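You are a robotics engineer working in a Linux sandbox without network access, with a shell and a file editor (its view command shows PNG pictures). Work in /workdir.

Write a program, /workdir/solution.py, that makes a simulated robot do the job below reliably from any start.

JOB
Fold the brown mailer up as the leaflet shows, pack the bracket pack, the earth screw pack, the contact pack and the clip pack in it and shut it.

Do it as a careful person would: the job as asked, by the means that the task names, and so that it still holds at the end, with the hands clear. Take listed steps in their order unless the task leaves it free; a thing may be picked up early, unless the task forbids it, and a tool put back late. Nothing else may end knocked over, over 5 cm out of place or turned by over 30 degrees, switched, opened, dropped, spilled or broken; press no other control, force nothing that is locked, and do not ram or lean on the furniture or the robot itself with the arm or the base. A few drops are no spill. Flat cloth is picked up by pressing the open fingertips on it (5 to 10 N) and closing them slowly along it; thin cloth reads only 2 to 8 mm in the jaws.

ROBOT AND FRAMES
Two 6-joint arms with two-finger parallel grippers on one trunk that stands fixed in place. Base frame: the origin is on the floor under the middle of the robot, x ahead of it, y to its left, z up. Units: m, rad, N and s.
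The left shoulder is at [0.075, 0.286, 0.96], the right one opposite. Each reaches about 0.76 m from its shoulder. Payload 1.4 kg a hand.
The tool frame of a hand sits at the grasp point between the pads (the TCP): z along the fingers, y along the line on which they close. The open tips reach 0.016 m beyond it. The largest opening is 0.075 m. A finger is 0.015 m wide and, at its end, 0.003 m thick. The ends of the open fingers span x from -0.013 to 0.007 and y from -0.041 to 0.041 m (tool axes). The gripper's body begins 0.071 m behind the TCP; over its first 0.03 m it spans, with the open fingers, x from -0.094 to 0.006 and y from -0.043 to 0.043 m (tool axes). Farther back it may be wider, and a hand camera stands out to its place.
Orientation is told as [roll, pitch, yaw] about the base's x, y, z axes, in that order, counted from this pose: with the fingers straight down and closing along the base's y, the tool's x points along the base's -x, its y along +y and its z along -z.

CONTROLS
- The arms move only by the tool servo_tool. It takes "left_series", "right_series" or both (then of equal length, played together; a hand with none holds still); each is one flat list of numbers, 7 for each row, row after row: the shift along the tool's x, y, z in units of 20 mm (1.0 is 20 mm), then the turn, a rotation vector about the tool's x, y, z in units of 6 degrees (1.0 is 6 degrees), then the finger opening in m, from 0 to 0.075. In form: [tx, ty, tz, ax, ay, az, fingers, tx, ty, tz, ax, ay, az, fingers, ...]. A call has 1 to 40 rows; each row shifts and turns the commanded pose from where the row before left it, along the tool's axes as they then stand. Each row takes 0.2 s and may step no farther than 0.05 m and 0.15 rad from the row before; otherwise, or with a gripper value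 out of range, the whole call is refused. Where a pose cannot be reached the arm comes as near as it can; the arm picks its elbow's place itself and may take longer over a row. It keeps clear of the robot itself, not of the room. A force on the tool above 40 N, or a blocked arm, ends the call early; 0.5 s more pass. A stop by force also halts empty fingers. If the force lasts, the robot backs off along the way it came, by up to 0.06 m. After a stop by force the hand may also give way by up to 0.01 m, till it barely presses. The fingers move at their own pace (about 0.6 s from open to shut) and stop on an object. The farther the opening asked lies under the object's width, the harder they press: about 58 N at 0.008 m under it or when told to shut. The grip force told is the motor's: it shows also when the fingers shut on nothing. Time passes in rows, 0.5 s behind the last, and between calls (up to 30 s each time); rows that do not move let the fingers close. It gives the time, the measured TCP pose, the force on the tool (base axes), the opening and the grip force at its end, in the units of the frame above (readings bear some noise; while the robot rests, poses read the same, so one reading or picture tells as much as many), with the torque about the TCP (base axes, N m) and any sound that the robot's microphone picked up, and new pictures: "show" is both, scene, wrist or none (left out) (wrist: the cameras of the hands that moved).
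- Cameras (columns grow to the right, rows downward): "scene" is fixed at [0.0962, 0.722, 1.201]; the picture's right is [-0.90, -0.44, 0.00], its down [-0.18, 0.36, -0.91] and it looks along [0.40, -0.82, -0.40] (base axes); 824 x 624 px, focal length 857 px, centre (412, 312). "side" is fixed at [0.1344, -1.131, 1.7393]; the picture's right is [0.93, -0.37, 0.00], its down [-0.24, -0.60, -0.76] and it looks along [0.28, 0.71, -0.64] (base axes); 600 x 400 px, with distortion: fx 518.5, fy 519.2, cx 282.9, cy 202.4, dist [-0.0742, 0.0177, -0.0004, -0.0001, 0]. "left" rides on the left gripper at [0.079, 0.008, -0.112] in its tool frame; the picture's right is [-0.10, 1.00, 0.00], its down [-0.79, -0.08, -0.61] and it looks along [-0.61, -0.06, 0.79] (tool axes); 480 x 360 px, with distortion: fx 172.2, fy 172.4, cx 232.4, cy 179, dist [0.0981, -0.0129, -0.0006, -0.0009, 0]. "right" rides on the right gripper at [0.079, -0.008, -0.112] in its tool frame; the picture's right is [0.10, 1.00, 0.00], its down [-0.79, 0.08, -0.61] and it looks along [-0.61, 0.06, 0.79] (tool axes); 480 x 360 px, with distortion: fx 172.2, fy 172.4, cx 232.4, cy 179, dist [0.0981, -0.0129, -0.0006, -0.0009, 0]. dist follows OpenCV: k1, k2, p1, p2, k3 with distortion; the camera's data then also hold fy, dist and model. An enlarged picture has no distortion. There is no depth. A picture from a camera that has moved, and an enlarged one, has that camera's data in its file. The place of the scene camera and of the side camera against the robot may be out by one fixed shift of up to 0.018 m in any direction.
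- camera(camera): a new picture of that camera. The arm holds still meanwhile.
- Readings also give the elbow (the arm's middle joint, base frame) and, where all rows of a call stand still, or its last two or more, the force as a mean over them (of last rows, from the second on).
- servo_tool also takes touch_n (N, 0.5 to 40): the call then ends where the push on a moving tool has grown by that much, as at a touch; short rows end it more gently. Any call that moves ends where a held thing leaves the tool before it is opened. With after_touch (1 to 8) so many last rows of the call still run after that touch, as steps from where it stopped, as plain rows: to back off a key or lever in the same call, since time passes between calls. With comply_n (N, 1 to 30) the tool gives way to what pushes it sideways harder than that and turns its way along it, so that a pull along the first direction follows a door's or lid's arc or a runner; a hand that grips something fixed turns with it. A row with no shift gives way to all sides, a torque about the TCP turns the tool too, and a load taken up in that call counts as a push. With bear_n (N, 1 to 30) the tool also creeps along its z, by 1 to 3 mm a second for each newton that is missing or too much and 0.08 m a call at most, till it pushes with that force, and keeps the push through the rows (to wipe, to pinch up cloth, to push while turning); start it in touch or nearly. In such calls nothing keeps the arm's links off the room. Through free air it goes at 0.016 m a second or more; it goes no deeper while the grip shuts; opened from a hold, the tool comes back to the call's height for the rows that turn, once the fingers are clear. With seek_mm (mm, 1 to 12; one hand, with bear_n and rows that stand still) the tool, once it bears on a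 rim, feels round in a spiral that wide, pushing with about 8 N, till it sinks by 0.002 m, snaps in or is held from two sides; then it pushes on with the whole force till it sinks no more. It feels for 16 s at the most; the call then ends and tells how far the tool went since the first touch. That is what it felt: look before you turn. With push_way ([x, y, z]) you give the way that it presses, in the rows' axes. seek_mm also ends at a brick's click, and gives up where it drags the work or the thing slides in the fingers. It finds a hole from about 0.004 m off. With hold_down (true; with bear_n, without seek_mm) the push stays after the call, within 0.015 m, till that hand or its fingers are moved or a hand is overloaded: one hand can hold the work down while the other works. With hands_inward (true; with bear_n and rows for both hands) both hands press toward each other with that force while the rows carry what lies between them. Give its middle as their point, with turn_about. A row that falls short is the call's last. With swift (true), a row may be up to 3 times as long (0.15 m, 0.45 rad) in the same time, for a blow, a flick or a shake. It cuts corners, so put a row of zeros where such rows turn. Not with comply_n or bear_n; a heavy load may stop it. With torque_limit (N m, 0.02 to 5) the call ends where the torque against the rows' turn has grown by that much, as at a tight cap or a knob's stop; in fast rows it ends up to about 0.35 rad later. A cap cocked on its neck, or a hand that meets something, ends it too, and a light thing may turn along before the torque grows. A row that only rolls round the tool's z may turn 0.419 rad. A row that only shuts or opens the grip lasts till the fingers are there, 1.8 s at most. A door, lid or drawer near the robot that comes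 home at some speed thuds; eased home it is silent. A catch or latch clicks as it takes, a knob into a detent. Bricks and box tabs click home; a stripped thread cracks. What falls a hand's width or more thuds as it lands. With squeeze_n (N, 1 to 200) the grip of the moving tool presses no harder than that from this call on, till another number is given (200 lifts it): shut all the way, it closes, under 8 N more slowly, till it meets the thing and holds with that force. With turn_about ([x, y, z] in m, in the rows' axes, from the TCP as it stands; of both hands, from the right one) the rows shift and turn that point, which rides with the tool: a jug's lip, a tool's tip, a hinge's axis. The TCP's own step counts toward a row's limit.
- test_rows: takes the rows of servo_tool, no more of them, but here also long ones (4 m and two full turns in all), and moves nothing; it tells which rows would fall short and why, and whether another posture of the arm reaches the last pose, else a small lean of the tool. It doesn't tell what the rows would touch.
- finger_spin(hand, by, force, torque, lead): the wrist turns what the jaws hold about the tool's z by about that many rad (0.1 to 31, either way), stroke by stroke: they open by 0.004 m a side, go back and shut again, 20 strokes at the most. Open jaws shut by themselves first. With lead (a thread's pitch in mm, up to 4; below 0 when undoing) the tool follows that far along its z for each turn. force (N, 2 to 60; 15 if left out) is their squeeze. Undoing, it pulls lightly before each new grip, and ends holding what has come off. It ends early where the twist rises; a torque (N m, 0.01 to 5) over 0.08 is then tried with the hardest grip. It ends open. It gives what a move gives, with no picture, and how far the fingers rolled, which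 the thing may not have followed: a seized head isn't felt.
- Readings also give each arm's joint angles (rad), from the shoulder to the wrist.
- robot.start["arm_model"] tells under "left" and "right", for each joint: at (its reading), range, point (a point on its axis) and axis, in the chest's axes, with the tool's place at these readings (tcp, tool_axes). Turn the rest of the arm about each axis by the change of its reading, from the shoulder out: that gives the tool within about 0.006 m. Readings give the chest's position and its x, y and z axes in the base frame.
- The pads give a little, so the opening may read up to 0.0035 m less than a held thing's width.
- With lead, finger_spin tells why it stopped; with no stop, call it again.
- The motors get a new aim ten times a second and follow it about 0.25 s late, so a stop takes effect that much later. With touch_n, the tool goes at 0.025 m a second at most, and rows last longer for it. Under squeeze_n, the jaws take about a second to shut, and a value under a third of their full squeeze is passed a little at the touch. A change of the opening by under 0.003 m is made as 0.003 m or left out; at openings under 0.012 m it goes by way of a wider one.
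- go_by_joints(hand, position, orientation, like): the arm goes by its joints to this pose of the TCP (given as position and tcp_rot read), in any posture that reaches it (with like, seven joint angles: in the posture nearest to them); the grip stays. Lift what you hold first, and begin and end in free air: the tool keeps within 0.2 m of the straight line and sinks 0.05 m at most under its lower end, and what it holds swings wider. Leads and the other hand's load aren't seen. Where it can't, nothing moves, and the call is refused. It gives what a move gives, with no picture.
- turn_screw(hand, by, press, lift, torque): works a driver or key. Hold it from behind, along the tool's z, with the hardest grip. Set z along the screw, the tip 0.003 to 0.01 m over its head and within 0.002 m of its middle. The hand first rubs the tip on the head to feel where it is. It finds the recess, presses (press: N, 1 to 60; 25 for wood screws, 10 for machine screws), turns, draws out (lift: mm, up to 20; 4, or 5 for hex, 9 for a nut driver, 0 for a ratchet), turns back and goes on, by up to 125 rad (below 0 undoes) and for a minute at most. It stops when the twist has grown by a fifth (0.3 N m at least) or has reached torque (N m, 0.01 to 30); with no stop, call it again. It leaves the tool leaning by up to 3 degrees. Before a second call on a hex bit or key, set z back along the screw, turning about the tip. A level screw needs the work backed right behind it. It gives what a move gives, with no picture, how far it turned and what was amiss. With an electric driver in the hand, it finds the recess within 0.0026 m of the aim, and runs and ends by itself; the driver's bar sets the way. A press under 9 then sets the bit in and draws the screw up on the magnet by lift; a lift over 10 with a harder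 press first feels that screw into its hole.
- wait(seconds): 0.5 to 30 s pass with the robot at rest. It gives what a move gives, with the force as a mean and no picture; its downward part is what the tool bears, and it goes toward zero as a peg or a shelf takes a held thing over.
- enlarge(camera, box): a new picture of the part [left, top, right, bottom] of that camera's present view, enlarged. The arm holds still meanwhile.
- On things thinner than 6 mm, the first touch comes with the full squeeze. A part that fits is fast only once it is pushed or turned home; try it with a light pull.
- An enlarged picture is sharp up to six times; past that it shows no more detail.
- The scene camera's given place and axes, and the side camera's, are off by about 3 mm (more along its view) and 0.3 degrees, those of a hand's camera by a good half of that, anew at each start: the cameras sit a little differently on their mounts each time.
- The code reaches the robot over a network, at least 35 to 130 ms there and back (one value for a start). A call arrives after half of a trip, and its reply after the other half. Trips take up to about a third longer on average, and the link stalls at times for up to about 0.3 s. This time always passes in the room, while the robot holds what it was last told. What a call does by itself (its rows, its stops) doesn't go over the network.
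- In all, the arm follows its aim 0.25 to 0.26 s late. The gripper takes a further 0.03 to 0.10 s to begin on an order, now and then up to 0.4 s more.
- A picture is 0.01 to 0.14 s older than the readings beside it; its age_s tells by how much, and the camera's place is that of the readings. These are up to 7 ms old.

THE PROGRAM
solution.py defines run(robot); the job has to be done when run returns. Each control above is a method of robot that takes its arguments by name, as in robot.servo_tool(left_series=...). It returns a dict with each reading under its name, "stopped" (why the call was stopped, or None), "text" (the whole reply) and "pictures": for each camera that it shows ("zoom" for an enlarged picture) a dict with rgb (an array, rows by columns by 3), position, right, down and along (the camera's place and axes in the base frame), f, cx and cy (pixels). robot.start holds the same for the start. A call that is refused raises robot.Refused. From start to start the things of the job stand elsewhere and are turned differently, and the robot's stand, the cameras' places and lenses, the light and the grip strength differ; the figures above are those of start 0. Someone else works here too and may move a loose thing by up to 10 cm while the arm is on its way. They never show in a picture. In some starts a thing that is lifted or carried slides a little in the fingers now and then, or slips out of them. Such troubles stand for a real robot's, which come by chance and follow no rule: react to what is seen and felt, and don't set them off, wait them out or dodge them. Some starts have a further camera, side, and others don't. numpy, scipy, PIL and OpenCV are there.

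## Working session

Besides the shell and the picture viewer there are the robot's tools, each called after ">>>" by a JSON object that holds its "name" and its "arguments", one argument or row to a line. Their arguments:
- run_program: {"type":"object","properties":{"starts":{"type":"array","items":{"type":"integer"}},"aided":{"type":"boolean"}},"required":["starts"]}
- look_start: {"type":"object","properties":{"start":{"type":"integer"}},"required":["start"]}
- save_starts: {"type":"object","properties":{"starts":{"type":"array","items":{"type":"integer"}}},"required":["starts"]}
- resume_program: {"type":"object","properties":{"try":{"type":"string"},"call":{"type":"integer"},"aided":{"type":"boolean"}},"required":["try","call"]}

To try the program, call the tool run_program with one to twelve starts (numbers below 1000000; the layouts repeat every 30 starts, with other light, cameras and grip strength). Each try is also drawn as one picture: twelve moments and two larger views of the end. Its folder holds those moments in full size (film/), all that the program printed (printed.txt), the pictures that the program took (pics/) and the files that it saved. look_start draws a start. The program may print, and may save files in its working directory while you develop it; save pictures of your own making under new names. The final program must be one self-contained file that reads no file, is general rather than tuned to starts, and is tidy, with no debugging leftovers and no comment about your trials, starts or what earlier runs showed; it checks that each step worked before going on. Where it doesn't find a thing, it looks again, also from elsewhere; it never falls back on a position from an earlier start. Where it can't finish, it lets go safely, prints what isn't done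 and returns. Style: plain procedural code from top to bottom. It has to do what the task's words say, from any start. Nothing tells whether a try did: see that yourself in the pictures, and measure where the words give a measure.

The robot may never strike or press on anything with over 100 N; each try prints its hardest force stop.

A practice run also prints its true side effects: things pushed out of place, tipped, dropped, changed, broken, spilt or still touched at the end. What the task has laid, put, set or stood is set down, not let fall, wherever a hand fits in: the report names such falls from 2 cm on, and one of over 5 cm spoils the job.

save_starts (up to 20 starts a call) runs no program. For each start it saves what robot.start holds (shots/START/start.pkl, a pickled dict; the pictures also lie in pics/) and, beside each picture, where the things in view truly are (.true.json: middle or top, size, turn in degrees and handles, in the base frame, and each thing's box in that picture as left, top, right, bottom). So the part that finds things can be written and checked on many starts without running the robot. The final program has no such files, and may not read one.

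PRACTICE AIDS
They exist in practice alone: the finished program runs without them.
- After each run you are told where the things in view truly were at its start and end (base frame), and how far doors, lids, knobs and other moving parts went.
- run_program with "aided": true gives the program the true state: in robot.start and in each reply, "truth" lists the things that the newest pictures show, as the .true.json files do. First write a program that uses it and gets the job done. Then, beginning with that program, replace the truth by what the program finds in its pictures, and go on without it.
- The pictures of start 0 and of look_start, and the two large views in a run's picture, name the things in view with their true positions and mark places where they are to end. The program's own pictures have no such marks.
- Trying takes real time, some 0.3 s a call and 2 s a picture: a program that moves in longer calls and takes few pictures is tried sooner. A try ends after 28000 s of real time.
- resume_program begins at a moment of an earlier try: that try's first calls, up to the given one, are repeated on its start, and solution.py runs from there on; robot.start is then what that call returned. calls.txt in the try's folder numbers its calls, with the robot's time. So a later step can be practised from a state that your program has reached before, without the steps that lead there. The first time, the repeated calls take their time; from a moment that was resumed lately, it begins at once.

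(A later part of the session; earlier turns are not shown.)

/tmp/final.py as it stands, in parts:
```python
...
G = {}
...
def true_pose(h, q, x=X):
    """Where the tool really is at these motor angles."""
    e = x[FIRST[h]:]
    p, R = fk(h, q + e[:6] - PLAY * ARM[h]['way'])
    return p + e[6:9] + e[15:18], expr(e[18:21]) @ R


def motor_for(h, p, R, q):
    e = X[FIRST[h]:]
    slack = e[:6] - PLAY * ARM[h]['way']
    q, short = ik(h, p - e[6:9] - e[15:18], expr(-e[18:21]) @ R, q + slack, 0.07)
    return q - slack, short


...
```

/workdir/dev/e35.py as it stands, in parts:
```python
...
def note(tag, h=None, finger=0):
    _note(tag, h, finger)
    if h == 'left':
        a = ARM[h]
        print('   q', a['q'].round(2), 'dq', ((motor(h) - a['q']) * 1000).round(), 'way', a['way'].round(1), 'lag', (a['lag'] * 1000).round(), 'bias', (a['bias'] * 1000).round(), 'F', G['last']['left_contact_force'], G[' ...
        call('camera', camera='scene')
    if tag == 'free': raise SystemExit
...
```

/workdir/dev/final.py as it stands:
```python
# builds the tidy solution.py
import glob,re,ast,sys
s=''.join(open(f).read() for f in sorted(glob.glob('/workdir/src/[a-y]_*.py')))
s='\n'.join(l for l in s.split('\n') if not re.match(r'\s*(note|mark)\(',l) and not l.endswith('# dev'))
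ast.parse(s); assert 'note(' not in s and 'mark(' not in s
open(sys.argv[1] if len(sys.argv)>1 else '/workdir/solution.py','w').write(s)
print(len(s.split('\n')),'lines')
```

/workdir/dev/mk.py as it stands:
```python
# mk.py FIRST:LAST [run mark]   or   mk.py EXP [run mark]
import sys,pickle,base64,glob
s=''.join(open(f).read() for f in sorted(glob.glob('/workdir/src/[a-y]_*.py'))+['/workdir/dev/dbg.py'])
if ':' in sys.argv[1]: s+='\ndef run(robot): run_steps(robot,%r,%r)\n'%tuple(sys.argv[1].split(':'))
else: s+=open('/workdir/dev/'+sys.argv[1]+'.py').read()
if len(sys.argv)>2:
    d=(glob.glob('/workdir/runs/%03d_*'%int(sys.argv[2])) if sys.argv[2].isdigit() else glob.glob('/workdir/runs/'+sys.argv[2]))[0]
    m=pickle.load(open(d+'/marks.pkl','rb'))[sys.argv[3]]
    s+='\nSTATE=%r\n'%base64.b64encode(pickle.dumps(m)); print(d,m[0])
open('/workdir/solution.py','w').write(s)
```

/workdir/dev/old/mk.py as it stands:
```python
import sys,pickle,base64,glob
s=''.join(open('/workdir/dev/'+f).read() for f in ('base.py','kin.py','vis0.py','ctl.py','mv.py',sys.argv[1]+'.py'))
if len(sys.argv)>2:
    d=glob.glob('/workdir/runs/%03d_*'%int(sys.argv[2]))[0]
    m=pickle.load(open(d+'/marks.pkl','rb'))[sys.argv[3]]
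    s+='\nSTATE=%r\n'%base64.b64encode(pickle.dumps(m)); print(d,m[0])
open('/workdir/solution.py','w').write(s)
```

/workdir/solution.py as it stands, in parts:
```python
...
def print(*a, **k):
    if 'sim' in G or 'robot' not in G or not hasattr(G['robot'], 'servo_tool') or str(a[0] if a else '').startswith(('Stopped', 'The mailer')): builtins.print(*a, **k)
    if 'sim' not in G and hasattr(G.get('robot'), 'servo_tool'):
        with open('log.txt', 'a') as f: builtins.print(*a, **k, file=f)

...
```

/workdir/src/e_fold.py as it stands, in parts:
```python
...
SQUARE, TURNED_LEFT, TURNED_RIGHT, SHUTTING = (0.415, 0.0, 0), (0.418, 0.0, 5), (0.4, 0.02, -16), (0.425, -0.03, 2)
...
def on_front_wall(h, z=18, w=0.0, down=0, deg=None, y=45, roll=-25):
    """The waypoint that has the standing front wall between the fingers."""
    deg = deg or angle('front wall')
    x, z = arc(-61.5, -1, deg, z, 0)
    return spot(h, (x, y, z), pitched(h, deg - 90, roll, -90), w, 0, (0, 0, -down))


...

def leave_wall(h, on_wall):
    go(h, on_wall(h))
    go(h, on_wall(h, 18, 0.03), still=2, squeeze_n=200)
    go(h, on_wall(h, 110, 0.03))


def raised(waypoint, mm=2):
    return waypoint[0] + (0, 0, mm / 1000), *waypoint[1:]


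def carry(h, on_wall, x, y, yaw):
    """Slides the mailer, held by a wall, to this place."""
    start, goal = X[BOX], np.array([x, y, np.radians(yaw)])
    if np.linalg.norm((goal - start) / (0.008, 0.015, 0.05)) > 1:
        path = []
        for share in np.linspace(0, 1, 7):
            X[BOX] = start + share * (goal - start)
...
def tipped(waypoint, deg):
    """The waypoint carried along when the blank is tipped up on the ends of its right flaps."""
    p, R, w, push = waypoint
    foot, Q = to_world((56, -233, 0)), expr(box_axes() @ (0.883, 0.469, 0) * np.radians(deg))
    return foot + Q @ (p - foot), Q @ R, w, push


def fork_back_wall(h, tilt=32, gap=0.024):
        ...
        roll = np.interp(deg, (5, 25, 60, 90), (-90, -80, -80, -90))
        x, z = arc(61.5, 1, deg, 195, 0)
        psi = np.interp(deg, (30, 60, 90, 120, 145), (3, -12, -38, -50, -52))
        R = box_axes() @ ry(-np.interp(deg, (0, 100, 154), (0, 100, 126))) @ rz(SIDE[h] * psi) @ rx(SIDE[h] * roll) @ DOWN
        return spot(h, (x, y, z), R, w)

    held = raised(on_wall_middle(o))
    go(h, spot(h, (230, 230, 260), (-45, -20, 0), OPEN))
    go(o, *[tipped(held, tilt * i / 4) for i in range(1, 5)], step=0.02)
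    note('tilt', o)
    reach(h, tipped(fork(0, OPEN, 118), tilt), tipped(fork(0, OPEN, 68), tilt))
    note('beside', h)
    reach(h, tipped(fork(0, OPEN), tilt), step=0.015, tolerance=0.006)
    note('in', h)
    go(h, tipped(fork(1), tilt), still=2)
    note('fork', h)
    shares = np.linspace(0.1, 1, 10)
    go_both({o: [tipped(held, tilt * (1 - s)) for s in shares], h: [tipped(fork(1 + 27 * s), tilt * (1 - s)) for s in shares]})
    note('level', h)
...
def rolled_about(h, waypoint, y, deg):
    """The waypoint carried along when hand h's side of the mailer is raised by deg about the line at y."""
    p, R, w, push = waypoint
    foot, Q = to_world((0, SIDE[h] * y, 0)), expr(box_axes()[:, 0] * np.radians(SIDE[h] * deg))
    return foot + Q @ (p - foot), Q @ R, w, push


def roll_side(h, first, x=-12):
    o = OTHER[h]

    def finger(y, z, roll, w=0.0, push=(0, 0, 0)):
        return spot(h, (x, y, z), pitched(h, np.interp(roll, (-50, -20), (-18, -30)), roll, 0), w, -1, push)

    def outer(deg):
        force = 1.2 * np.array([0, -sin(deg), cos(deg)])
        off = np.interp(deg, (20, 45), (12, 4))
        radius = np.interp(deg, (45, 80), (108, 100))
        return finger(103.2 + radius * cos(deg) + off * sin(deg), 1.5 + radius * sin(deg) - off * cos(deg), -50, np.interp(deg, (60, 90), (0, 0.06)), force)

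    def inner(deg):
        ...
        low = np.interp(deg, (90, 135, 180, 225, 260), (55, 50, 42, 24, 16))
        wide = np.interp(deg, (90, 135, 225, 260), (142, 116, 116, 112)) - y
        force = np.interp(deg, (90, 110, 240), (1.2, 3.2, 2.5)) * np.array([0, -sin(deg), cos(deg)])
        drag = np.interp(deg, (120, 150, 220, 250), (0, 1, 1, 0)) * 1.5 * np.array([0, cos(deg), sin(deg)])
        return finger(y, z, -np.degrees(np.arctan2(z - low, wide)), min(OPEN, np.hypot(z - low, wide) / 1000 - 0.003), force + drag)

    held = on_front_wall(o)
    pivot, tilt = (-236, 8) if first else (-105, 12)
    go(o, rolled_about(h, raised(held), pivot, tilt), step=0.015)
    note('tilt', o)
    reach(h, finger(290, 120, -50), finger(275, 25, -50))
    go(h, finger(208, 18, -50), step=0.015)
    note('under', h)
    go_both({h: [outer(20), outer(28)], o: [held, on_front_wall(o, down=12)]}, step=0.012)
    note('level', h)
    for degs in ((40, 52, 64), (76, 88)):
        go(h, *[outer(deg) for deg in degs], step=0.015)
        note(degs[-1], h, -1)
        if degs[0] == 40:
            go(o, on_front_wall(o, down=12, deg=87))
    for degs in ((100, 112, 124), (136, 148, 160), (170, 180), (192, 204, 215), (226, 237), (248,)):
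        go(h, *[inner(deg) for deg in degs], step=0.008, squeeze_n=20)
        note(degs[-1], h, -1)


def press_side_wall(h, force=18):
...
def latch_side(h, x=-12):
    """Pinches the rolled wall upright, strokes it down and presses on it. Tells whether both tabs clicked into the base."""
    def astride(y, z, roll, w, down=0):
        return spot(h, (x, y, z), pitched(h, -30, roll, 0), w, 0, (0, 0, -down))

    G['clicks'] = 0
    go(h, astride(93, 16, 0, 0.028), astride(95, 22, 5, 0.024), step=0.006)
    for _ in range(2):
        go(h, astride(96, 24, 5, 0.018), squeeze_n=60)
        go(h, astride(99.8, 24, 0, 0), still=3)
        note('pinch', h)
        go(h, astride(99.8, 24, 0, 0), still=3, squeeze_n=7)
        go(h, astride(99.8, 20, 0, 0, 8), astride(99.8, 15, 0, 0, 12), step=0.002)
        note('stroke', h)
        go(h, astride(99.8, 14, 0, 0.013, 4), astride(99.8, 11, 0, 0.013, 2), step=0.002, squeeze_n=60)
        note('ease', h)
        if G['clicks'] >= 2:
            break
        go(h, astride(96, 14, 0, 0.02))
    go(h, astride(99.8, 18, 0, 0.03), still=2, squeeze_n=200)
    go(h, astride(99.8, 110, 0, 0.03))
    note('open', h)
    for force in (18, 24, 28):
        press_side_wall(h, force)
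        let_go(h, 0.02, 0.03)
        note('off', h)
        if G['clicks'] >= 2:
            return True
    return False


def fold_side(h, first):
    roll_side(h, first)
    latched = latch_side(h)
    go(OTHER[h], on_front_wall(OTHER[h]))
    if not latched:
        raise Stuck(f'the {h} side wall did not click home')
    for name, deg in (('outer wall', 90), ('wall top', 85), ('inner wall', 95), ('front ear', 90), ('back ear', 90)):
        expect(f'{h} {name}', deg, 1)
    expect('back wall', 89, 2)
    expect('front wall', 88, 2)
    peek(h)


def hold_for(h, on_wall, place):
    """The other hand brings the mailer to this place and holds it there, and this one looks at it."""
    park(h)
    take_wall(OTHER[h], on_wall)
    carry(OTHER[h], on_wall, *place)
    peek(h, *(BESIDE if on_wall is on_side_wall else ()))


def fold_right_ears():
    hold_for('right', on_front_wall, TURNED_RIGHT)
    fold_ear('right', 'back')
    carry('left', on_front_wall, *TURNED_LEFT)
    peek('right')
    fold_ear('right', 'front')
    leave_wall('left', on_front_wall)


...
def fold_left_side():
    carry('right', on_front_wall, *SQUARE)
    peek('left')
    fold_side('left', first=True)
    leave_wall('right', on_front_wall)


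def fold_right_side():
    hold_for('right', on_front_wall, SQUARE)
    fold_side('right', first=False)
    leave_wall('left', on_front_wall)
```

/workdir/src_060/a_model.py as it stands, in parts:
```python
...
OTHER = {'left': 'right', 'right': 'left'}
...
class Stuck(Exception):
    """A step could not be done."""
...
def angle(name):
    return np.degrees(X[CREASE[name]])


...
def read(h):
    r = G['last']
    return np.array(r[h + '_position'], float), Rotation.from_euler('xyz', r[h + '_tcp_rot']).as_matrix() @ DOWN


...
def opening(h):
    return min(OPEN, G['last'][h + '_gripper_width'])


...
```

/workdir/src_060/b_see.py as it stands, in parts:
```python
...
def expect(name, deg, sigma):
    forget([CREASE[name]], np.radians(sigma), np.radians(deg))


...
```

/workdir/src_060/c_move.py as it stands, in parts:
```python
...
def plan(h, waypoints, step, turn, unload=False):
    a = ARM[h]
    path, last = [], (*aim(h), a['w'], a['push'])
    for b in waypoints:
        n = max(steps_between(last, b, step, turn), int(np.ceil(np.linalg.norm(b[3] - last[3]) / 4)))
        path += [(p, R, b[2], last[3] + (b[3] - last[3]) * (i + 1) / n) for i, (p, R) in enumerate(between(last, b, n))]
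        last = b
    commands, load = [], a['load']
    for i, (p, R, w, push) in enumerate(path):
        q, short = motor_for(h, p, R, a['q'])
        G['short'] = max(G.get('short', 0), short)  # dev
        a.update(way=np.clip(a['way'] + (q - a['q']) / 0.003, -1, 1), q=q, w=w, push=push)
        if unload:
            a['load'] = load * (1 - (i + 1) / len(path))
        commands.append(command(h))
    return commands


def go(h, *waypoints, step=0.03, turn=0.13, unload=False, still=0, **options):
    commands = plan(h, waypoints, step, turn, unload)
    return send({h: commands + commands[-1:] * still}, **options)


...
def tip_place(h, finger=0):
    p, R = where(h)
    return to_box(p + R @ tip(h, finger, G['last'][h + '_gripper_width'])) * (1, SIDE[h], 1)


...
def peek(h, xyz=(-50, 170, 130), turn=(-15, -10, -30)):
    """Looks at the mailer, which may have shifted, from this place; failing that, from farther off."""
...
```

```bash
cd /workdir; python - <<'E'
p='src/e_fold.py'; s=open(p).read()
def rep(a,b):
    global s
    assert s.count(a)==1,a
    s=s.replace(a,b)
rep('''def leave_wall(h, on_wall):
    go(h, on_wall(h))
    go(h, on_wall(h, 18, 0.03), still=2, squeeze_n=200)
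    go(h, on_wall(h, 110, 0.03))
''','''def leave_wall(h, on_wall):
    if opening(h) > 0.0005 or tip_place(h)[2] < 60:
        go(h, on_wall(h))
        go(h, on_wall(h, 18, 0.03), still=2, squeeze_n=200)
    go(h, on_wall(h, 110, 0.03), squeeze_n=200)


def tip_up(h, path, step):
    """Tips the mailer up by its front wall, and tells whether the grip held. One that has slid is set down again."""
    go(h, *path[1:], step=step)
    note('tilt', h)
    if opening(h) > 0.0035:
        go(h, *path[::-1], step=step)
        return False
    return opening(h) > 0.0005
''')
rep('''    go(o, *[tipped(held, tilt * i / 4) for i in range(1, 5)], step=0.02)
    note('tilt', o)
''','''    if not tip_up(o, [tipped(held, deg) for deg in np.linspace(0, tilt, 5)], 0.02):
        leave_wall(o, on_wall_middle)
        return
''')
rep('''def roll_side(h, first, x=-12):
    o = OTHER[h]
''','''def roll_side(h, first, x=-12):
    """The other hand tips the mailer; this one gets under the side strip, stands it up and rolls it over the ears."""
    o = OTHER[h]
''')
rep('''    go(o, rolled_about(h, raised(held), pivot, tilt), step=0.015)
    note('tilt', o)
''','''    if not tip_up(o, [held, rolled_about(h, raised(held), pivot, tilt)], 0.015):
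        return False
''')
rep('''        go(h, *[inner(deg) for deg in degs], step=0.008, squeeze_n=20)
        note(degs[-1], h, -1)
''','''        go(h, *[inner(deg) for deg in degs], step=0.008, squeeze_n=20)
        note(degs[-1], h, -1)
    return True
''')
rep('''        note('pinch', h)
        go(h, astride(99.8, 24, 0, 0), still=3, squeeze_n=7)
''','''        note('pinch', h)
        rolled = opening(h) > 0.007
        if not rolled:
            break
        for name, deg in (('outer wall', 90), ('wall top', 85), ('inner wall', 95), ('front ear', 90), ('back ear', 90)):
            expect(f'{h} {name}', deg, 1)
        go(h, astride(99.8, 24, 0, 0), still=3, squeeze_n=7)
''')
rep('''    for force in (18, 24, 28):
        press_side_wall''','''    for force in (18, 24, 28) * rolled:
        press_side_wall''')
i=s.index('def fold_side('); j=s.index('def hold_for(')
s=s[:i]+s[j:]
rep('''def fold_right_ears():''','''def fold_side(h, first):
    """Folds a side while the other hand has the front wall. For a further try, that hand takes the wall anew."""
    o = OTHER[h]
    for _ in range(4):
        if roll_side(h, first) and latch_side(h):
            go(o, on_front_wall(o))
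            expect('back wall', 89, 2)
            expect('front wall', 88, 2)
            peek(h)
            leave_wall(o, on_front_wall)
            return
        leave_wall(o, on_front_wall)
        for name, sigma in (('outer wall', 25), ('wall top', 3), ('inner wall', 3), ('front ear', 3), ('back ear', 3)):
            expect(f'{h} {name}', angle(f'{h} {name}'), sigma)
        peek(h)
        hold_for(h, on_front_wall, SQUARE)
    raise Stuck(f'the {h} side wall did not click home')


def fold_right_ears():''')
rep('''    fold_side('left', first=True)
    leave_wall('right', on_front_wall)
''','''    fold_side('left', first=True)
''')
rep('''    fold_side('right', first=False)
    leave_wall('left', on_front_wall)''','''    fold_side('right', first=False)''')
open(p,'w').write(s)
E
grep -n "rolled" src/e_fold.py | head -30; sed -n '/^def latch_side/,/^def fold_right_ears/p' src/e_fold.py
python dev/mk.py fold_right_side:fold_right_side 060_start56 fold_left_side
```

```text
103:    def rolled(deg, z, w, force=0, asked=None):
113:    reach(h, rolled(first, height + 60, OPEN), rolled(first, height + 22, OPEN))
115:    reach(h, rolled(first, height + 11, OPEN), step=0.01, tolerance=0.002)
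117:    go(h, rolled(first, 3, OPEN), step=0.008 if height > 10 else 0.003)
119:    if not (go(h, rolled(first, 3, OPEN, 16))
120:            and go(h, rolled(first, 3, 0.072, 20, 0.045 if flat else 0.06), still=5, squeeze_n=16 if flat else 11)):
123:        reach(h, rolled(first, 90, OPEN))
132:        ran = go(h, rolled(deg, 3, w - 0.002, 22, max(least, w - 0.008)), turn=0.05, step=0.006)
142:    go(h, rolled(deg, 3, w, 12), *[rolled(deg, 3, v, 10) for v in np.arange(w + 0.005, OPEN, 0.005)], rolled(deg, 3, OPEN, 10),
145:    go(h, rolled(6, 3, OPEN, 10), rolled(6, 3, OPEN), rolled(6, 30, OPEN))
146:    reach(h, rolled(6, 90, OPEN))
426:def rolled_about(h, waypoint, y, deg):
457:    if not tip_up(o, [held, rolled_about(h, raised(held), pivot, tilt)], 0.015):
487:    """Pinches the rolled wall upright, strokes it down and presses on it. Tells whether both tabs clicked into the base."""
497:        rolled = opening(h) > 0.007
498:        if not rolled:
513:    for force in (18, 24, 28) * rolled:
def latch_side(h, x=-12):
    """Pinches the rolled wall upright, strokes it down and presses on it. Tells whether both tabs clicked into the base."""
    def astride(y, z, roll, w, down=0):
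        return spot(h, (x, y, z), pitched(h, -30, roll, 0), w, 0, (0, 0, -down))

    G['clicks'] = 0
    go(h, astride(93, 16, 0, 0.028), astride(95, 22, 5, 0.024), step=0.006)
    for _ in range(2):
        go(h, astride(96, 24, 5, 0.018), squeeze_n=60)
        go(h, astride(99.8, 24, 0, 0), still=3)
        note('pinch', h)
        rolled = opening(h) > 0.007
        if not rolled:
            break
        for name, deg in (('outer wall', 90), ('wall top', 85), ('inner wall', 95), ('front ear', 90), ('back ear', 90)):
            expect(f'{h} {name}', deg, 1)
        go(h, astride(99.8, 24, 0, 0), still=3, squeeze_n=7)
        go(h, astride(99.8, 20, 0, 0, 8), astride(99.8, 15, 0, 0, 12), step=0.002)
        note('stroke', h)
        go(h, astride(99.8, 14, 0, 0.013, 4), astride(99.8, 11, 0, 0.013, 2), step=0.002, squeeze_n=60)
        note('ease', h)
        if G['clicks'] >= 2:
            break
        go(h, astride(96, 14, 0, 0.02))
    go(h, astride(99.8, 18, 0, 0.03), still=2, squeeze_n=200)
    go(h, astride(99.8, 110, 0, 0.03))
    note('open', h)
    for force in (18, 24, 28) * rolled:
        press_side_wall(h, force)
        let_go(h, 0.02, 0.03)
        note('off', h)
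        if G['clicks'] >= 2:
            return True
    return False


def hold_for(h, on_wall, place):
    """The other hand brings the mailer to this place and holds it there, and this one looks at it."""
    park(h)
    take_wall(OTHER[h], on_wall)
    carry(OTHER[h], on_wall, *place)
    peek(h, *(BESIDE if on_wall is on_side_wall else ()))


def fold_side(h, first):
    """Folds a side while the other hand has the front wall. For a further try, that hand takes the wall anew."""
    o = OTHER[h]
    for _ in range(4):
        if roll_side(h, first) and latch_side(h):
            go(o, on_front_wall(o))
            expect('back wall', 89, 2)
            expect('front wall', 88, 2)
            peek(h)
            leave_wall(o, on_front_wall)
            return
        leave_wall(o, on_front_wall)
        for name, sigma in (('outer wall', 25), ('wall top', 3), ('inner wall', 3), ('front ear', 3), ('back ear', 3)):
            expect(f'{h} {name}', angle(f'{h} {name}'), sigma)
        peek(h)
        hold_for(h, on_front_wall, SQUARE)
    raise Stuck(f'the {h} side wall did not click home')


def fold_right_ears():
/workdir/runs/060_start56 374
```

```bash
cd /workdir; python - <<'E'
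p='src/e_fold.py'; s=open(p).read()
s=s.replace('''    for force in (18, 24, 28) * rolled:
''','''    if not rolled:
        return False
    for force in (18, 24, 28):
''')
open(p,'w').write(s)
E
for d in runs/058_* runs/060_*; do sed -n '/MARK fold_left_ears/,/MARK fold_right_side/p' $d/log.txt | grep -E '^pinch ' | grep -o ' w[0-9.]*' ; done | sort | uniq -c | tr '\n' ' '; python dev/mk.py fold_right_side:fold_right_side 060_start56 fold_left_side
```

```text
      2  w2.4      14  w8.3      27  w8.4       5  w8.5       1  w8.6 /workdir/runs/060_start56 374
```

>>> {"name": "resume_program", "arguments": {
  "try": "060_start56",
  "call": 374,
  "aided": true
}}

```text
start 56: the program ran to its end; ended at 769 s after 64 calls; force stops 1, the hardest at 40 N; side effects: none; picture: runs/061_start56/film.png
truly, at the start (base frame, m): brown mailer middle [0.307, -0.092, 0.741], turned -112.0 degrees; bracket pack middle [0.358, 0.329, 0.752], turned 25.0 degrees; brown mailer inside top [0.311, -0.093, 0.743], turned -112.0 degrees; earth screw pack middle [0.268, 0.166, 0.749], turned 89.0 degrees; contact pack middle [0.307, -0.366, 0.75], turned -24.0 degrees; clip pack middle [0.326, -0.548, 0.749], turned 161.0 degrees; brown mailer right inner wall middle [0.232, -0.282, 0.741], turned to 0.0 degrees (shut 90.0, open 0.0); brown mailer right wall top middle [0.245, -0.25, 0.741], turned to 0.0 degrees (shut 90.0, open 0.0); brown mailer right outer wall middle [0.258, -0.218, 0.741], turned to 0.0 degrees (shut 90.0, open 0.0); brown mailer right back ear middle [0.346, -0.244, 0.741], turned to 0.0 degrees (shut 90.0, open 0.0); brown mailer left front ear middle [0.269, 0.06, 0.741], turned to -0.0 degrees (shut 90.0, open 0.0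); brown mailer left outer wall middle [0.357, 0.034, 0.741], turned to 0.0 degrees (shut 90.0, open 0.0); brown mailer front wall middle [0.221, -0.058, 0.741], turned to 0.0 degrees (shut 90.0, open 0.0); brown mailer left wall top middle [0.37, 0.066, 0.741], turned to 0.0 degrees (shut 90.0, open 0.0); brown mailer right front ear middle [0.175, -0.177, 0.741], turned to -0.0 degrees (shut 90.0, open 0.0); brown mailer right lid wing middle [0.437, -0.267, 0.741], turned to 0.0 degrees (shut 90.0, open 0.0)
truly, at the end (base frame, m): brown mailer middle [0.403, -0.013, 0.741], turned -92.0 degrees; bracket pack middle [0.367, 0.338, 0.752], turned 0.0 degrees; brown mailer inside top [0.407, -0.013, 0.743], turned -92.0 degrees; earth screw pack middle [0.396, 0.418, 0.749], turned -180.0 degrees; contact pack middle [0.307, -0.366, 0.75], turned -24.0 degrees; clip pack middle [0.326, -0.548, 0.749], turned 161.0 degrees; brown mailer left wall top middle [0.406, 0.087, 0.805], turned to 80.8 degrees (shut 90.0, open 0.0); brown mailer front wall middle [0.341, -0.011, 0.773], turned to 88.9 degrees (shut 90.0, open 0.0); brown mailer left front ear middle [0.372, 0.088, 0.772], turned to 89.5 degrees (shut 90.0, open 0.0); brown mailer left inner wall middle [0.406, 0.083, 0.775], turned to 98.4 degrees (shut 90.0, open 0.0); brown mailer left outer wall middle [0.406, 0.091, 0.773], turned to 89.6 degrees (shut 90.0, open 0.0); brown mailer right wall top middle [0.399, -0.113, 0.805], turned to 82.0 degrees (shut 90.0, open 0.0); brown mailer right lid wing middle [0.464, -0.13, 0.865], turned to -1.4 degrees (shut 90.0, open 0.0); brown mailer right front ear middle [0.365, -0.112, 0.772], turned to 89.5 degrees (shut 90.0, open 0.0); brown mailer lid middle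 [0.467, -0.015, 0.864], turned to -1.1 degrees (shut 90.0, open 0.0); brown mailer right outer wall middle [0.399, -0.116, 0.773], turned to 89.6 degrees (shut 90.0, open 0.0)
truly, parts that move: brown mailer right inner wall turns from 90 (shut) to 0 (open) degrees: 0 at the start, 0 to 115.5 on the way, 97.3 at the end; brown mailer right wall top turns from 90 (shut) to 0 (open) degrees: 0 at the start, -0.4 to 98.7 on the way, 82 at the end; brown mailer right outer wall turns from 90 (shut) to 0 (open) degrees: 0 at the start, 0 to 90.4 on the way, 89.6 at the end; brown mailer right back ear turns from 90 (shut) to 0 (open) degrees: 0 at the start, -17.9 to 147 on the way, 90 at the end; brown mailer left front ear turns from 90 (shut) to 0 (open) degrees: -0 at the start, -5.5 to 151.9 on the way, 89.5 at the end; brown mailer left outer wall turns from 90 (shut) to 0 (open) degrees: 0 at the start, -0.6 to 90.4 on the way, 89.6 at the end; brown mailer front wall turns from 90 (shut) to 0 (open) degrees: 0 at the start, 0 to 137.6 on the way, 88.9 at the end; brown mailer left wall top turns from 90 (shut) to 0 (open) degrees: 0 at the start, -0.3 to 93.7 on the way, 80.8 at the end
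The mailer is folded, packed and shut.
```

```bash
cd /workdir; cat runs/061_start56/log.txt | sed -E 's/ [lr](iwa|owa|wto|fea|bea)=[0-9\/]+//g; s/ +/ /g; s/; the commanded.*//' | cut -c1-170
```

```text
 look#0 l OK 0.80 2 moved [-2.5 1.7 -0.4] err [ 1. 7. -0.]
grip l [-61.7 45.2 20.5] e [ 1 0 -1] w2.0 bwa=88 fwa=88 | 413 -17 2 a-3 t1 
 resync r True [ 3. 2. -3.]
 look#1 r OK 0.89 1 moved [ 1.9 1.6 -0.4] err [-0. 5. 1.]
tilt l [-65.9 57.2 28.4] e [-3 6 -7] w4.1 bwa=88 fwa=88 | 408 -2 0 a-3 t0 
 look#2 r OK 0.91 9 moved [-3.7 16.5 0.3] err [1. 5. 0.] rowa=-1/?
 look#3 l OK 0.74 1 moved [-0.6 1.8 0.1] err [1. 3. 0.]
grip l [-62.9 45.9 19.9] e [ 0 1 -1] w2.4 bwa=88 fwa=88 | 415 -35 1 a-3 t1 
 look#4 r OK 0.91 2 moved [ 7.9 4. -0.1] err [0. 4. 0.]
tilt l [-67.6 60.6 28.1] e [-5 9 -7] w2.4 fwa=88 | 403 5 16 a-1 t9 
under r [-17.2 205.9 17.1] e [-5 3 -3] w0.0 bwa=88 fwa=88 | 402 0 19 a-1 t10 
level r [-13.9 201.6 43.7] e [-2 2 -1] w0.0 fwa=88 | 403 -15 1 a-2 t1 
64 r [-14.6 150.8 93.9] e [-2 1 -1] w7.8 fwa=89 | 403 -15 1 a-2 t1 
88 r [-18. 109.7 102.1] e [-6 1 -2] w55.4 fwa=89 | 403 -15 1 a-2 t1 
124 r [-16.2 87. 95.5] e [-4 -1 -3] w55.4 fwa=89 | 403 -15 1 a-2 t1 
160 r [-18.8 60.8 84.2] e [-6 7 0] w57.5 fwa=88 | 404 -14 1 a-2 t0 
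180 r [-19.6 55. 68.1] e [-7 6 -2] w57.5 fwa=88 | 404 -14 1 a-2 t0 
215 r [-20.8 60.7 44.2] e [-8 1 -2] w53.7 fwa=88 | 404 -14 1 a-2 t0 
237 r [-18.6 70.8 31.5] e [-6 -1 -1] w42.8 fwa=88 | 404 -14 1 a-2 t0 
248 r [-16.8 78.5 24.3] e [-5 -2 -2] w35.4 fwa=88 | 404 -14 1 a-2 t0 
pinch r [-16.6 101.1 20.4] e [-3 -1 -6] w8.2 fwa=89 | 403 -13 1 a-2 t1 STOP stopped in row 1 (right hand): the held thing left the tool
stroke r [-19.5 102. 6.1] e [ -7 -2 -11] w9.5 fwa=88 | 403 -13 1 a-2 t0 SOUND heard: click, click
ease r [-18.4 102.5 6.8] e [-6 -3 -6] w13.3 fwa=88 | 403 -13 1 a-2 t0 
open r [ -9.1 99.9 115.1] e [3 0 3] w30.3 fwa=88 | 403 -13 1 a-2 t0 
 resync r True [-4. 4. 0.]
pressed r [ 4.2 106.5 62. ] e [ 9 -3 -3] w9.5 fwa=88 rlwi=-6 | 403 -13 0 a-2 t0 
off r [ -7.6 117.3 124.5] e [ 2 -1 3] w8.8 fwa=88 | 403 -13 1 a-2 t0 
 look#5 r OK 0.79 2 moved [6.8 2.3 0.2] err [2. 5. 0.]
MARK fold_right_side 438 t=769 fwa=89 | 403 -13 0 a-2 t0
The mailer is folded, packed and shut.
```

```bash
cd /workdir; rm -rf src_061; cp -r src src_061; python dev/final.py; python - <<'E'
import ast,re,collections
s=open('/workdir/solution.py').read(); t=ast.parse(s)
names=collections.Counter(n.id for n in ast.walk(t) if isinstance(n,ast.Name) and isinstance(n.ctx,ast.Load))
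for n in t.body:
    if isinstance(n,(ast.FunctionDef,ast.ClassDef)) and not names[n.name]: print('unused def',n.name)
    if isinstance(n,ast.Assign):
        for x in ast.walk(n):
            if isinstance(x,ast.Name) and isinstance(x.ctx,ast.Store) and not names[x.id]: print('unused global',x.id)
for f in ast.walk(t):
    if isinstance(f,ast.FunctionDef):
        loads={n.id for n in ast.walk(f) if isinstance(n,ast.Name) and isinstance(n.ctx,ast.Load)}
        st={n.id for n in ast.walk(f) if isinstance(n,ast.Name) and isinstance(n.ctx,ast.Store)}|{a.arg for a in f.args.args}
        u=st-loads-{'_'}
        if u: print(f.name,'unused',u)
print(sorted(set(re.findall(r"G\['(\w+)'\]|G\.get\('(\w+)'",s))))
print(max(map(len,s.split('\n'))), sum(len(l)>140 for l in s.split('\n')))
print([l for l in s.split('\n') if 'print' in l])
E
grep -n '#' solution.py | grep -v -- '-----' | cut -c1-170
```

```text
1868 lines
unused def run
plan unused {'short'}
[('', 'clicks'), ('clicks', ''), ('cov', ''), ('front', ''), ('last', ''), ('robot', ''), ('view', '')]
156 8
["            print(f'Stopped: {trouble}. Not done:', ', '.join(what for what, _ in STEPS[i:]))", "    print('The mailer is folded, packed and shut.')"]
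64:# Box frame, in mm: origin under the middle of the base, x towards the lid, y to the left.
94:# The estimate X (covariance G['cov']): the base's x, y and yaw, the angle of each crease, and for each
95:# arm its joint offsets, its shift, its camera's mount and the slack left at its latest picture.
580:# A waypoint is (position, rotation, opening, push). The push is a force (N, base axes) at a fingertip,
581:# followed by that tip's place across the tool; it is made by aiming the soft joints beyond the pose.
793:# Balls (x, y, z and radius in mm, tool axes) that cover the hand with its camera, and each of its fingers.
822:# For each pack: the hand that takes it, its hues (degrees), the strength of colour that tells it from the rest,
823:# its size (mm) and its slot in the mailer (x, y, yaw).
824:# A grip is (turn, pitch, roll): the way that the hand faces against the pack's length, and how it leans.
1138:# Places of the mailer (x, y, yaw). For work behind its right side it is turned away from the leaflet.
1191:        # A blank that has far to turn is turned about its middle, well clear of the wall and the leaflet.
1277:    # Near the robot the pinch is made farther to the right, which keeps the wrist off the robot's body.
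1765:        # Seen nearly edge on, a wing's angle is told only roughly.
```

```bash
cd /workdir; python - <<'E'
p='src/c_move.py'; s=open(p).read()
a="""        q, short = motor_for(h, p, R, a['q'])
        G['short'] = max(G.get('short', 0), short)  # dev
"""
b="""        q = motor_for(h, p, R, a['q'])[0]
        G['short'] = max(G.get('short', 0), np.linalg.norm(true_pose(h, q)[0] - p))  # dev
"""
assert a in s
open(p,'w').write(s.replace(a,b))
E
python dev/final.py; python -c "
import importlib.util
sp=importlib.util.spec_from_file_location('s','/workdir/solution.py'); m=importlib.util.module_from_spec(sp); sp.loader.exec_module(m); print('ok')"; rm -rf src_062; cp -r src src_062
```

```text
1868 lines
ok
```

>>> {"name": "run_program", "arguments": {
  "starts": [120,122,123,124,126,127,129,131,133,135,140,142],
  "aided": false
}}

```text
start 120: the program ran to its end; ended at 1143 s after 629 calls; force stops 0; side effects: none; picture: runs/062_start120/film.png
truly, at the start (base frame, m): brown mailer middle [0.431, -0.064, 0.741], turned -110.0 degrees; bracket pack middle [0.483, 0.281, 0.752], turned 12.0 degrees; brown mailer inside top [0.435, -0.065, 0.743], turned -110.0 degrees; earth screw pack middle [0.611, 0.231, 0.749], turned 179.0 degrees; contact pack middle [0.557, -0.535, 0.75], turned -111.0 degrees; clip pack middle [0.362, -0.376, 0.749], turned 42.0 degrees; brown mailer right inner wall middle [0.361, -0.256, 0.741], turned to 0.0 degrees (shut 90.0, open 0.0); brown mailer right wall top middle [0.373, -0.223, 0.741], turned to 0.0 degrees (shut 90.0, open 0.0); brown mailer left inner wall middle [0.501, 0.128, 0.741], turned to 0.0 degrees (shut 90.0, open 0.0); brown mailer left front ear middle [0.389, 0.087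, 0.741], turned to -0.0 degrees (shut 90.0, open 0.0); brown mailer right outer wall middle [0.385, -0.191, 0.741], turned to 0.0 degrees (shut 90.0, open 0.0); brown mailer left wall top middle [0.489, 0.096, 0.741], turned to 0.0 degrees (shut 90.0, open 0.0)
truly, at the end (base frame, m): brown mailer middle [0.424, -0.036, 0.741], turned -89.0 degrees; bracket pack middle [0.461, -0.033, 0.755], turned -88.0 degrees; brown mailer inside top [0.428, -0.036, 0.743], turned -89.0 degrees; earth screw pack middle [0.411, 0.015, 0.752], turned -179.0 degrees; contact pack middle [0.411, -0.037, 0.753], turned -177.0 degrees; clip pack middle [0.416, -0.086, 0.752], turned 2.0 degrees; brown mailer right wall top middle [0.427, -0.136, 0.804], turned to 93.0 degrees (shut 90.0, open 0.0); brown mailer right outer wall middle [0.427, -0.139, 0.773], turned to 89.6 degrees (shut 90.0, open 0.0); brown mailer right inner wall middle [0.426, -0.132, 0.773], turned to 86.4 degrees (shut 90.0, open 0.0); brown mailer right lid wing middle [0.427, -0.126, 0.779], turned to 94.1 degrees (shut 90.0, open 0.0); brown mailer right back ear middle [0.46, -0.135, 0.771], turned to 89.6 degrees (shut 90.0, open 0.0); brown mailer left wall top middle [0.422, 0.064, 0.805], turned to 79.5 degrees (shut 90.0, open 0.0); brown mailer left front ear middle [0.388, 0.064, 0.772], turned to 89.6 degrees (shut 90.0, open 0.0); brown mailer left outer wall middle [0.422, 0.068, 0.773], turned to 89.7 degrees (shut 90.0, open 0.0); brown mailer left inner wall middle [0.422, 0.061, 0.775], turned to 99.8 degrees (shut 90.0, open 0.0); brown mailer left lid wing middle [0.423, 0.055, 0.779], turned to 91.9 degrees (shut 90.0, open 0.0)
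truly, parts that move: brown mailer right inner wall turns from 90 (shut) to 0 (open) degrees: 0 at the start, 0 to 101.9 on the way, 86.4 at the end; brown mailer right wall top turns from 90 (shut) to 0 (open) degrees: 0 at the start, -0.4 to 99.7 on the way, 93 at the end; brown mailer left inner wall turns from 90 (shut) to 0 (open) degrees: 0 at the start, 0 to 114.7 on the way, 99.8 at the end; brown mailer left front ear turns from 90 (shut) to 0 (open) degrees: -0 at the start, -3.9 to 149.6 on the way, 89.6 at the end; brown mailer right outer wall turns from 90 (shut) to 0 (open) degrees: 0 at the start, 0 to 90.4 on the way, 89.6 at the end; brown mailer left wall top turns from 90 (shut) to 0 (open) degrees: 0 at the start, -0.1 to 91.8 on the way, 79.5 at the end; brown mailer right front ear turns from 90 (shut) to 0 (open) degrees: -0 at the start, -3.9 to 155 on the way, 89.5 at the end; brown mailer right back ear turns from 90 (shut) to 0 (open) degrees: 0 at the start, -15.2 to 148.9 on the way, 89.6 at the end
The mailer is folded, packed and shut.

start 122: the program ran to its end; ended at 1078 s after 595 calls; force stops 0; side effects: none; picture: runs/062_start122/film.png
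truly, at the start (base frame, m): brown mailer middle [0.416, -0.108, 0.741], turned -65.0 degrees; bracket pack middle [0.374, 0.217, 0.752], turned 19.0 degrees; brown mailer inside top [0.42, -0.106, 0.743], turned -65.0 degrees; earth screw pack middle [0.535, 0.2, 0.749], turned -90.0 degrees; contact pack middle [0.344, -0.461, 0.75], turned -12.0 degrees; clip pack middle [0.525, -0.553, 0.749], turned 170.0 degrees; brown mailer left front ear middle [0.279, -0.031, 0.741], turned to -0.0 degrees (shut 90.0, open 0.0); brown mailer left inner wall middle [0.33, 0.078, 0.741], turned to 0.0 degrees (shut 90.0, open 0.0); brown mailer left wall top middle [0.344, 0.047, 0.741], turned to 0.0 degrees (shut 90.0, open 0.0); brown mailer left outer wall middle [0.359, 0.015, 0.741], turned to 0.0 degrees (shut 90.0, open 0.0); brown mailer right front ear middle [0.386, -0.262, 0.741], turned to -0.0 degrees (shut 90.0, open 0.0); brown mailer front wall middle [0.332, -0.147, 0.741], turned to 0.0 degrees (shut 90.0, open 0.0); brown mailer left back ear middle [0.445, 0.047, 0.741], turned to 0.0 degrees (shut 90.0, open 0.0); brown mailer right outer wall middle [0.473, -0.23, 0.741], turned to 0.0 degrees (shut 90.0, open 0.0); brown mailer right wall top middle [0.487, -0.262, 0.741], turned to 0.0 degrees (shut 90.0, open 0.0); brown mailer right inner wall middle [0.502, -0.293, 0.741], turned to 0.0 degrees (shut 90.0, open 0.0)
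truly, at the end (base frame, m): brown mailer middle [0.429, -0.03, 0.741], turned -89.0 degrees; bracket pack middle [0.467, -0.024, 0.755], turned -88.0 degrees; brown mailer inside top [0.433, -0.029, 0.743], turned -89.0 degrees; earth screw pack middle [0.416, 0.022, 0.752], turned 1.0 degrees; contact pack middle [0.417, -0.032, 0.753], turned 6.0 degrees; brown mailer right wall top middle [0.431, -0.13, 0.805], turned to 89.6 degrees (shut 90.0, open 0.0); brown mailer right outer wall middle [0.431, -0.133, 0.773], turned to 89.6 degrees (shut 90.0, open 0.0); brown mailer right inner wall middle [0.431, -0.126, 0.774], turned to 89.7 degrees (shut 90.0, open 0.0); brown mailer right lid wing middle [0.431, -0.12, 0.779], turned to 93.6 degrees (shut 90.0, open 0.0); brown mailer right back ear middle [0.464, -0.129, 0.771], turned to 89.6 degrees (shut 90.0, open 0.0); brown mailer left wall top middle [0.427, 0.071, 0.805], turned to 80.9 degrees (shut 90.0, open 0.0); brown mailer left front ear middle [0.392, 0.07, 0.772], turned to 89.5 degrees (shut 90.0, open 0.0); brown mailer left outer wall middle [0.427, 0.074, 0.773], turned to 89.6 degrees (shut 90.0, open 0.0); brown mailer left inner wall middle [0.427, 0.067, 0.775], turned to 98.4 degrees (shut 90.0, open 0.0); brown mailer left lid wing middle [0.427, 0.061, 0.779], turned to 92.7 degrees (shut 90.0, open 0.0); brown mailer left back ear middle [0.46, 0.071, 0.771], turned to 89.6 degrees (shut 90.0, open 0.0)
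truly, parts that move: brown mailer left front ear turns from 90 (shut) to 0 (open) degrees: -0 at the start, -4.9 to 142.1 on the way, 89.5 at the end; brown mailer left inner wall turns from 90 (shut) to 0 (open) degrees: 0 at the start, -0.1 to 113 on the way, 98.4 at the end; brown mailer left wall top turns from 90 (shut) to 0 (open) degrees: 0 at the start, -0.2 to 98.2 on the way, 80.9 at the end; brown mailer left outer wall turns from 90 (shut) to 0 (open) degrees: 0 at the start, -0.7 to 90.4 on the way, 89.6 at the end; brown mailer right front ear turns from 90 (shut) to 0 (open) degrees: -0 at the start, -4.9 to 149.8 on the way, 89.5 at the end; brown mailer front wall turns from 90 (shut) to 0 (open) degrees: 0 at the start, 0 to 137.1 on the way, 89.2 at the end; brown mailer left back ear turns from 90 (shut) to 0 (open) degrees: 0 at the start, -47.6 to 149.2 on the way, 89.6 at the end; brown mailer right outer wall turns from 90 (shut) to 0 (open) degrees: 0 at the start, 0 to 90.5 on the way, 89.6 at the end
The mailer is folded, packed and shut.

start 123: the program ran to its end; ended at 1233 s after 696 calls; force stops 0; side effects: none; picture: runs/062_start123/film.png
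truly, at the start (base frame, m): brown mailer middle [0.325, 0.097, 0.741], turned -75.0 degrees; bracket pack middle [0.354, 0.447, 0.752], turned -24.0 degrees; brown mailer inside top [0.329, 0.098, 0.743], turned -75.0 degrees; earth screw pack middle [0.406, 0.325, 0.749], turned 73.0 degrees; contact pack middle [0.262, -0.185, 0.75], turned -178.0 degrees; clip pack middle [0.275, -0.323, 0.749], turned -35.0 degrees; brown mailer right front ear middle [0.269, -0.049, 0.741], turned to -0.0 degrees (shut 90.0, open 0.0); brown mailer left back ear middle [0.381, 0.244, 0.741], turned to 0.0 degrees (shut 90.0, open 0.0); brown mailer left outer wall middle [0.29, 0.228, 0.741], turned to 0.0 degrees (shut 90.0, open 0.0); brown mailer left wall top middle [0.281, 0.262, 0.741], turned to 0.0 degrees (shut 90.0, open 0.0); brown mailer left inner wall middle [0.273, 0.295, 0.741], turned to 0.0 degrees (shut 90.0, open 0.0); brown mailer right outer wall middle [0.36, -0.033, 0.741], turned to 0.0 degrees (shut 90.0, open 0.0); brown mailer right wall top middle [0.369, -0.067, 0.741], turned to 0.0 degrees (shut 90.0, open 0.0); brown mailer right inner wall middle [0.377, -0.1, 0.741], turned to 0.0 degrees (shut 90.0, open 0.0); brown mailer left lid wing middle [0.475, 0.257, 0.741], turned to 0.0 degrees (shut 90.0, open 0.0); brown mailer front wall middle [0.235, 0.074, 0.741], turned to 0.0 degrees (shut 90.0, open 0.0)
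truly, at the end (base frame, m): brown mailer middle [0.415, -0.027, 0.741], turned -86.0 degrees; bracket pack middle [0.45, -0.03, 0.755], turned -86.0 degrees; earth screw pack middle [0.392, 0.02, 0.752], turned 3.0 degrees; contact pack middle [0.399, -0.033, 0.753], turned -176.0 degrees; clip pack middle [0.403, -0.079, 0.752], turned 5.0 degrees; brown mailer right wall top middle [0.421, -0.127, 0.804], turned to 92.7 degrees (shut 90.0, open 0.0); brown mailer right front ear middle [0.387, -0.129, 0.772], turned to 89.5 degrees (shut 90.0, open 0.0); brown mailer right outer wall middle [0.422, -0.13, 0.773], turned to 89.6 degrees (shut 90.0, open 0.0); brown mailer right inner wall middle [0.421, -0.123, 0.773], turned to 86.6 degrees (shut 90.0, open 0.0); leaflet middle [0.614, -0.31, 0.883], turned -90.0 degrees; brown mailer right lid wing middle [0.421, -0.118, 0.779], turned to 92.7 degrees (shut 90.0, open 0.0); brown mailer left wall top middle [0.409, 0.073, 0.805], turned to 81.2 degrees (shut 90.0, open 0.0); brown mailer left front ear middle [0.374, 0.071, 0.772], turned to 89.5 degrees (shut 90.0, open 0.0); brown mailer left outer wall middle [0.408, 0.076, 0.773], turned to 89.6 degrees (shut 90.0, open 0.0); brown mailer left inner wall middle [0.409, 0.069, 0.775], turned to 98.1 degrees (shut 90.0, open 0.0); brown mailer left lid wing middle [0.41, 0.063, 0.779], turned to 93.0 degrees (shut 90.0, open 0.0)
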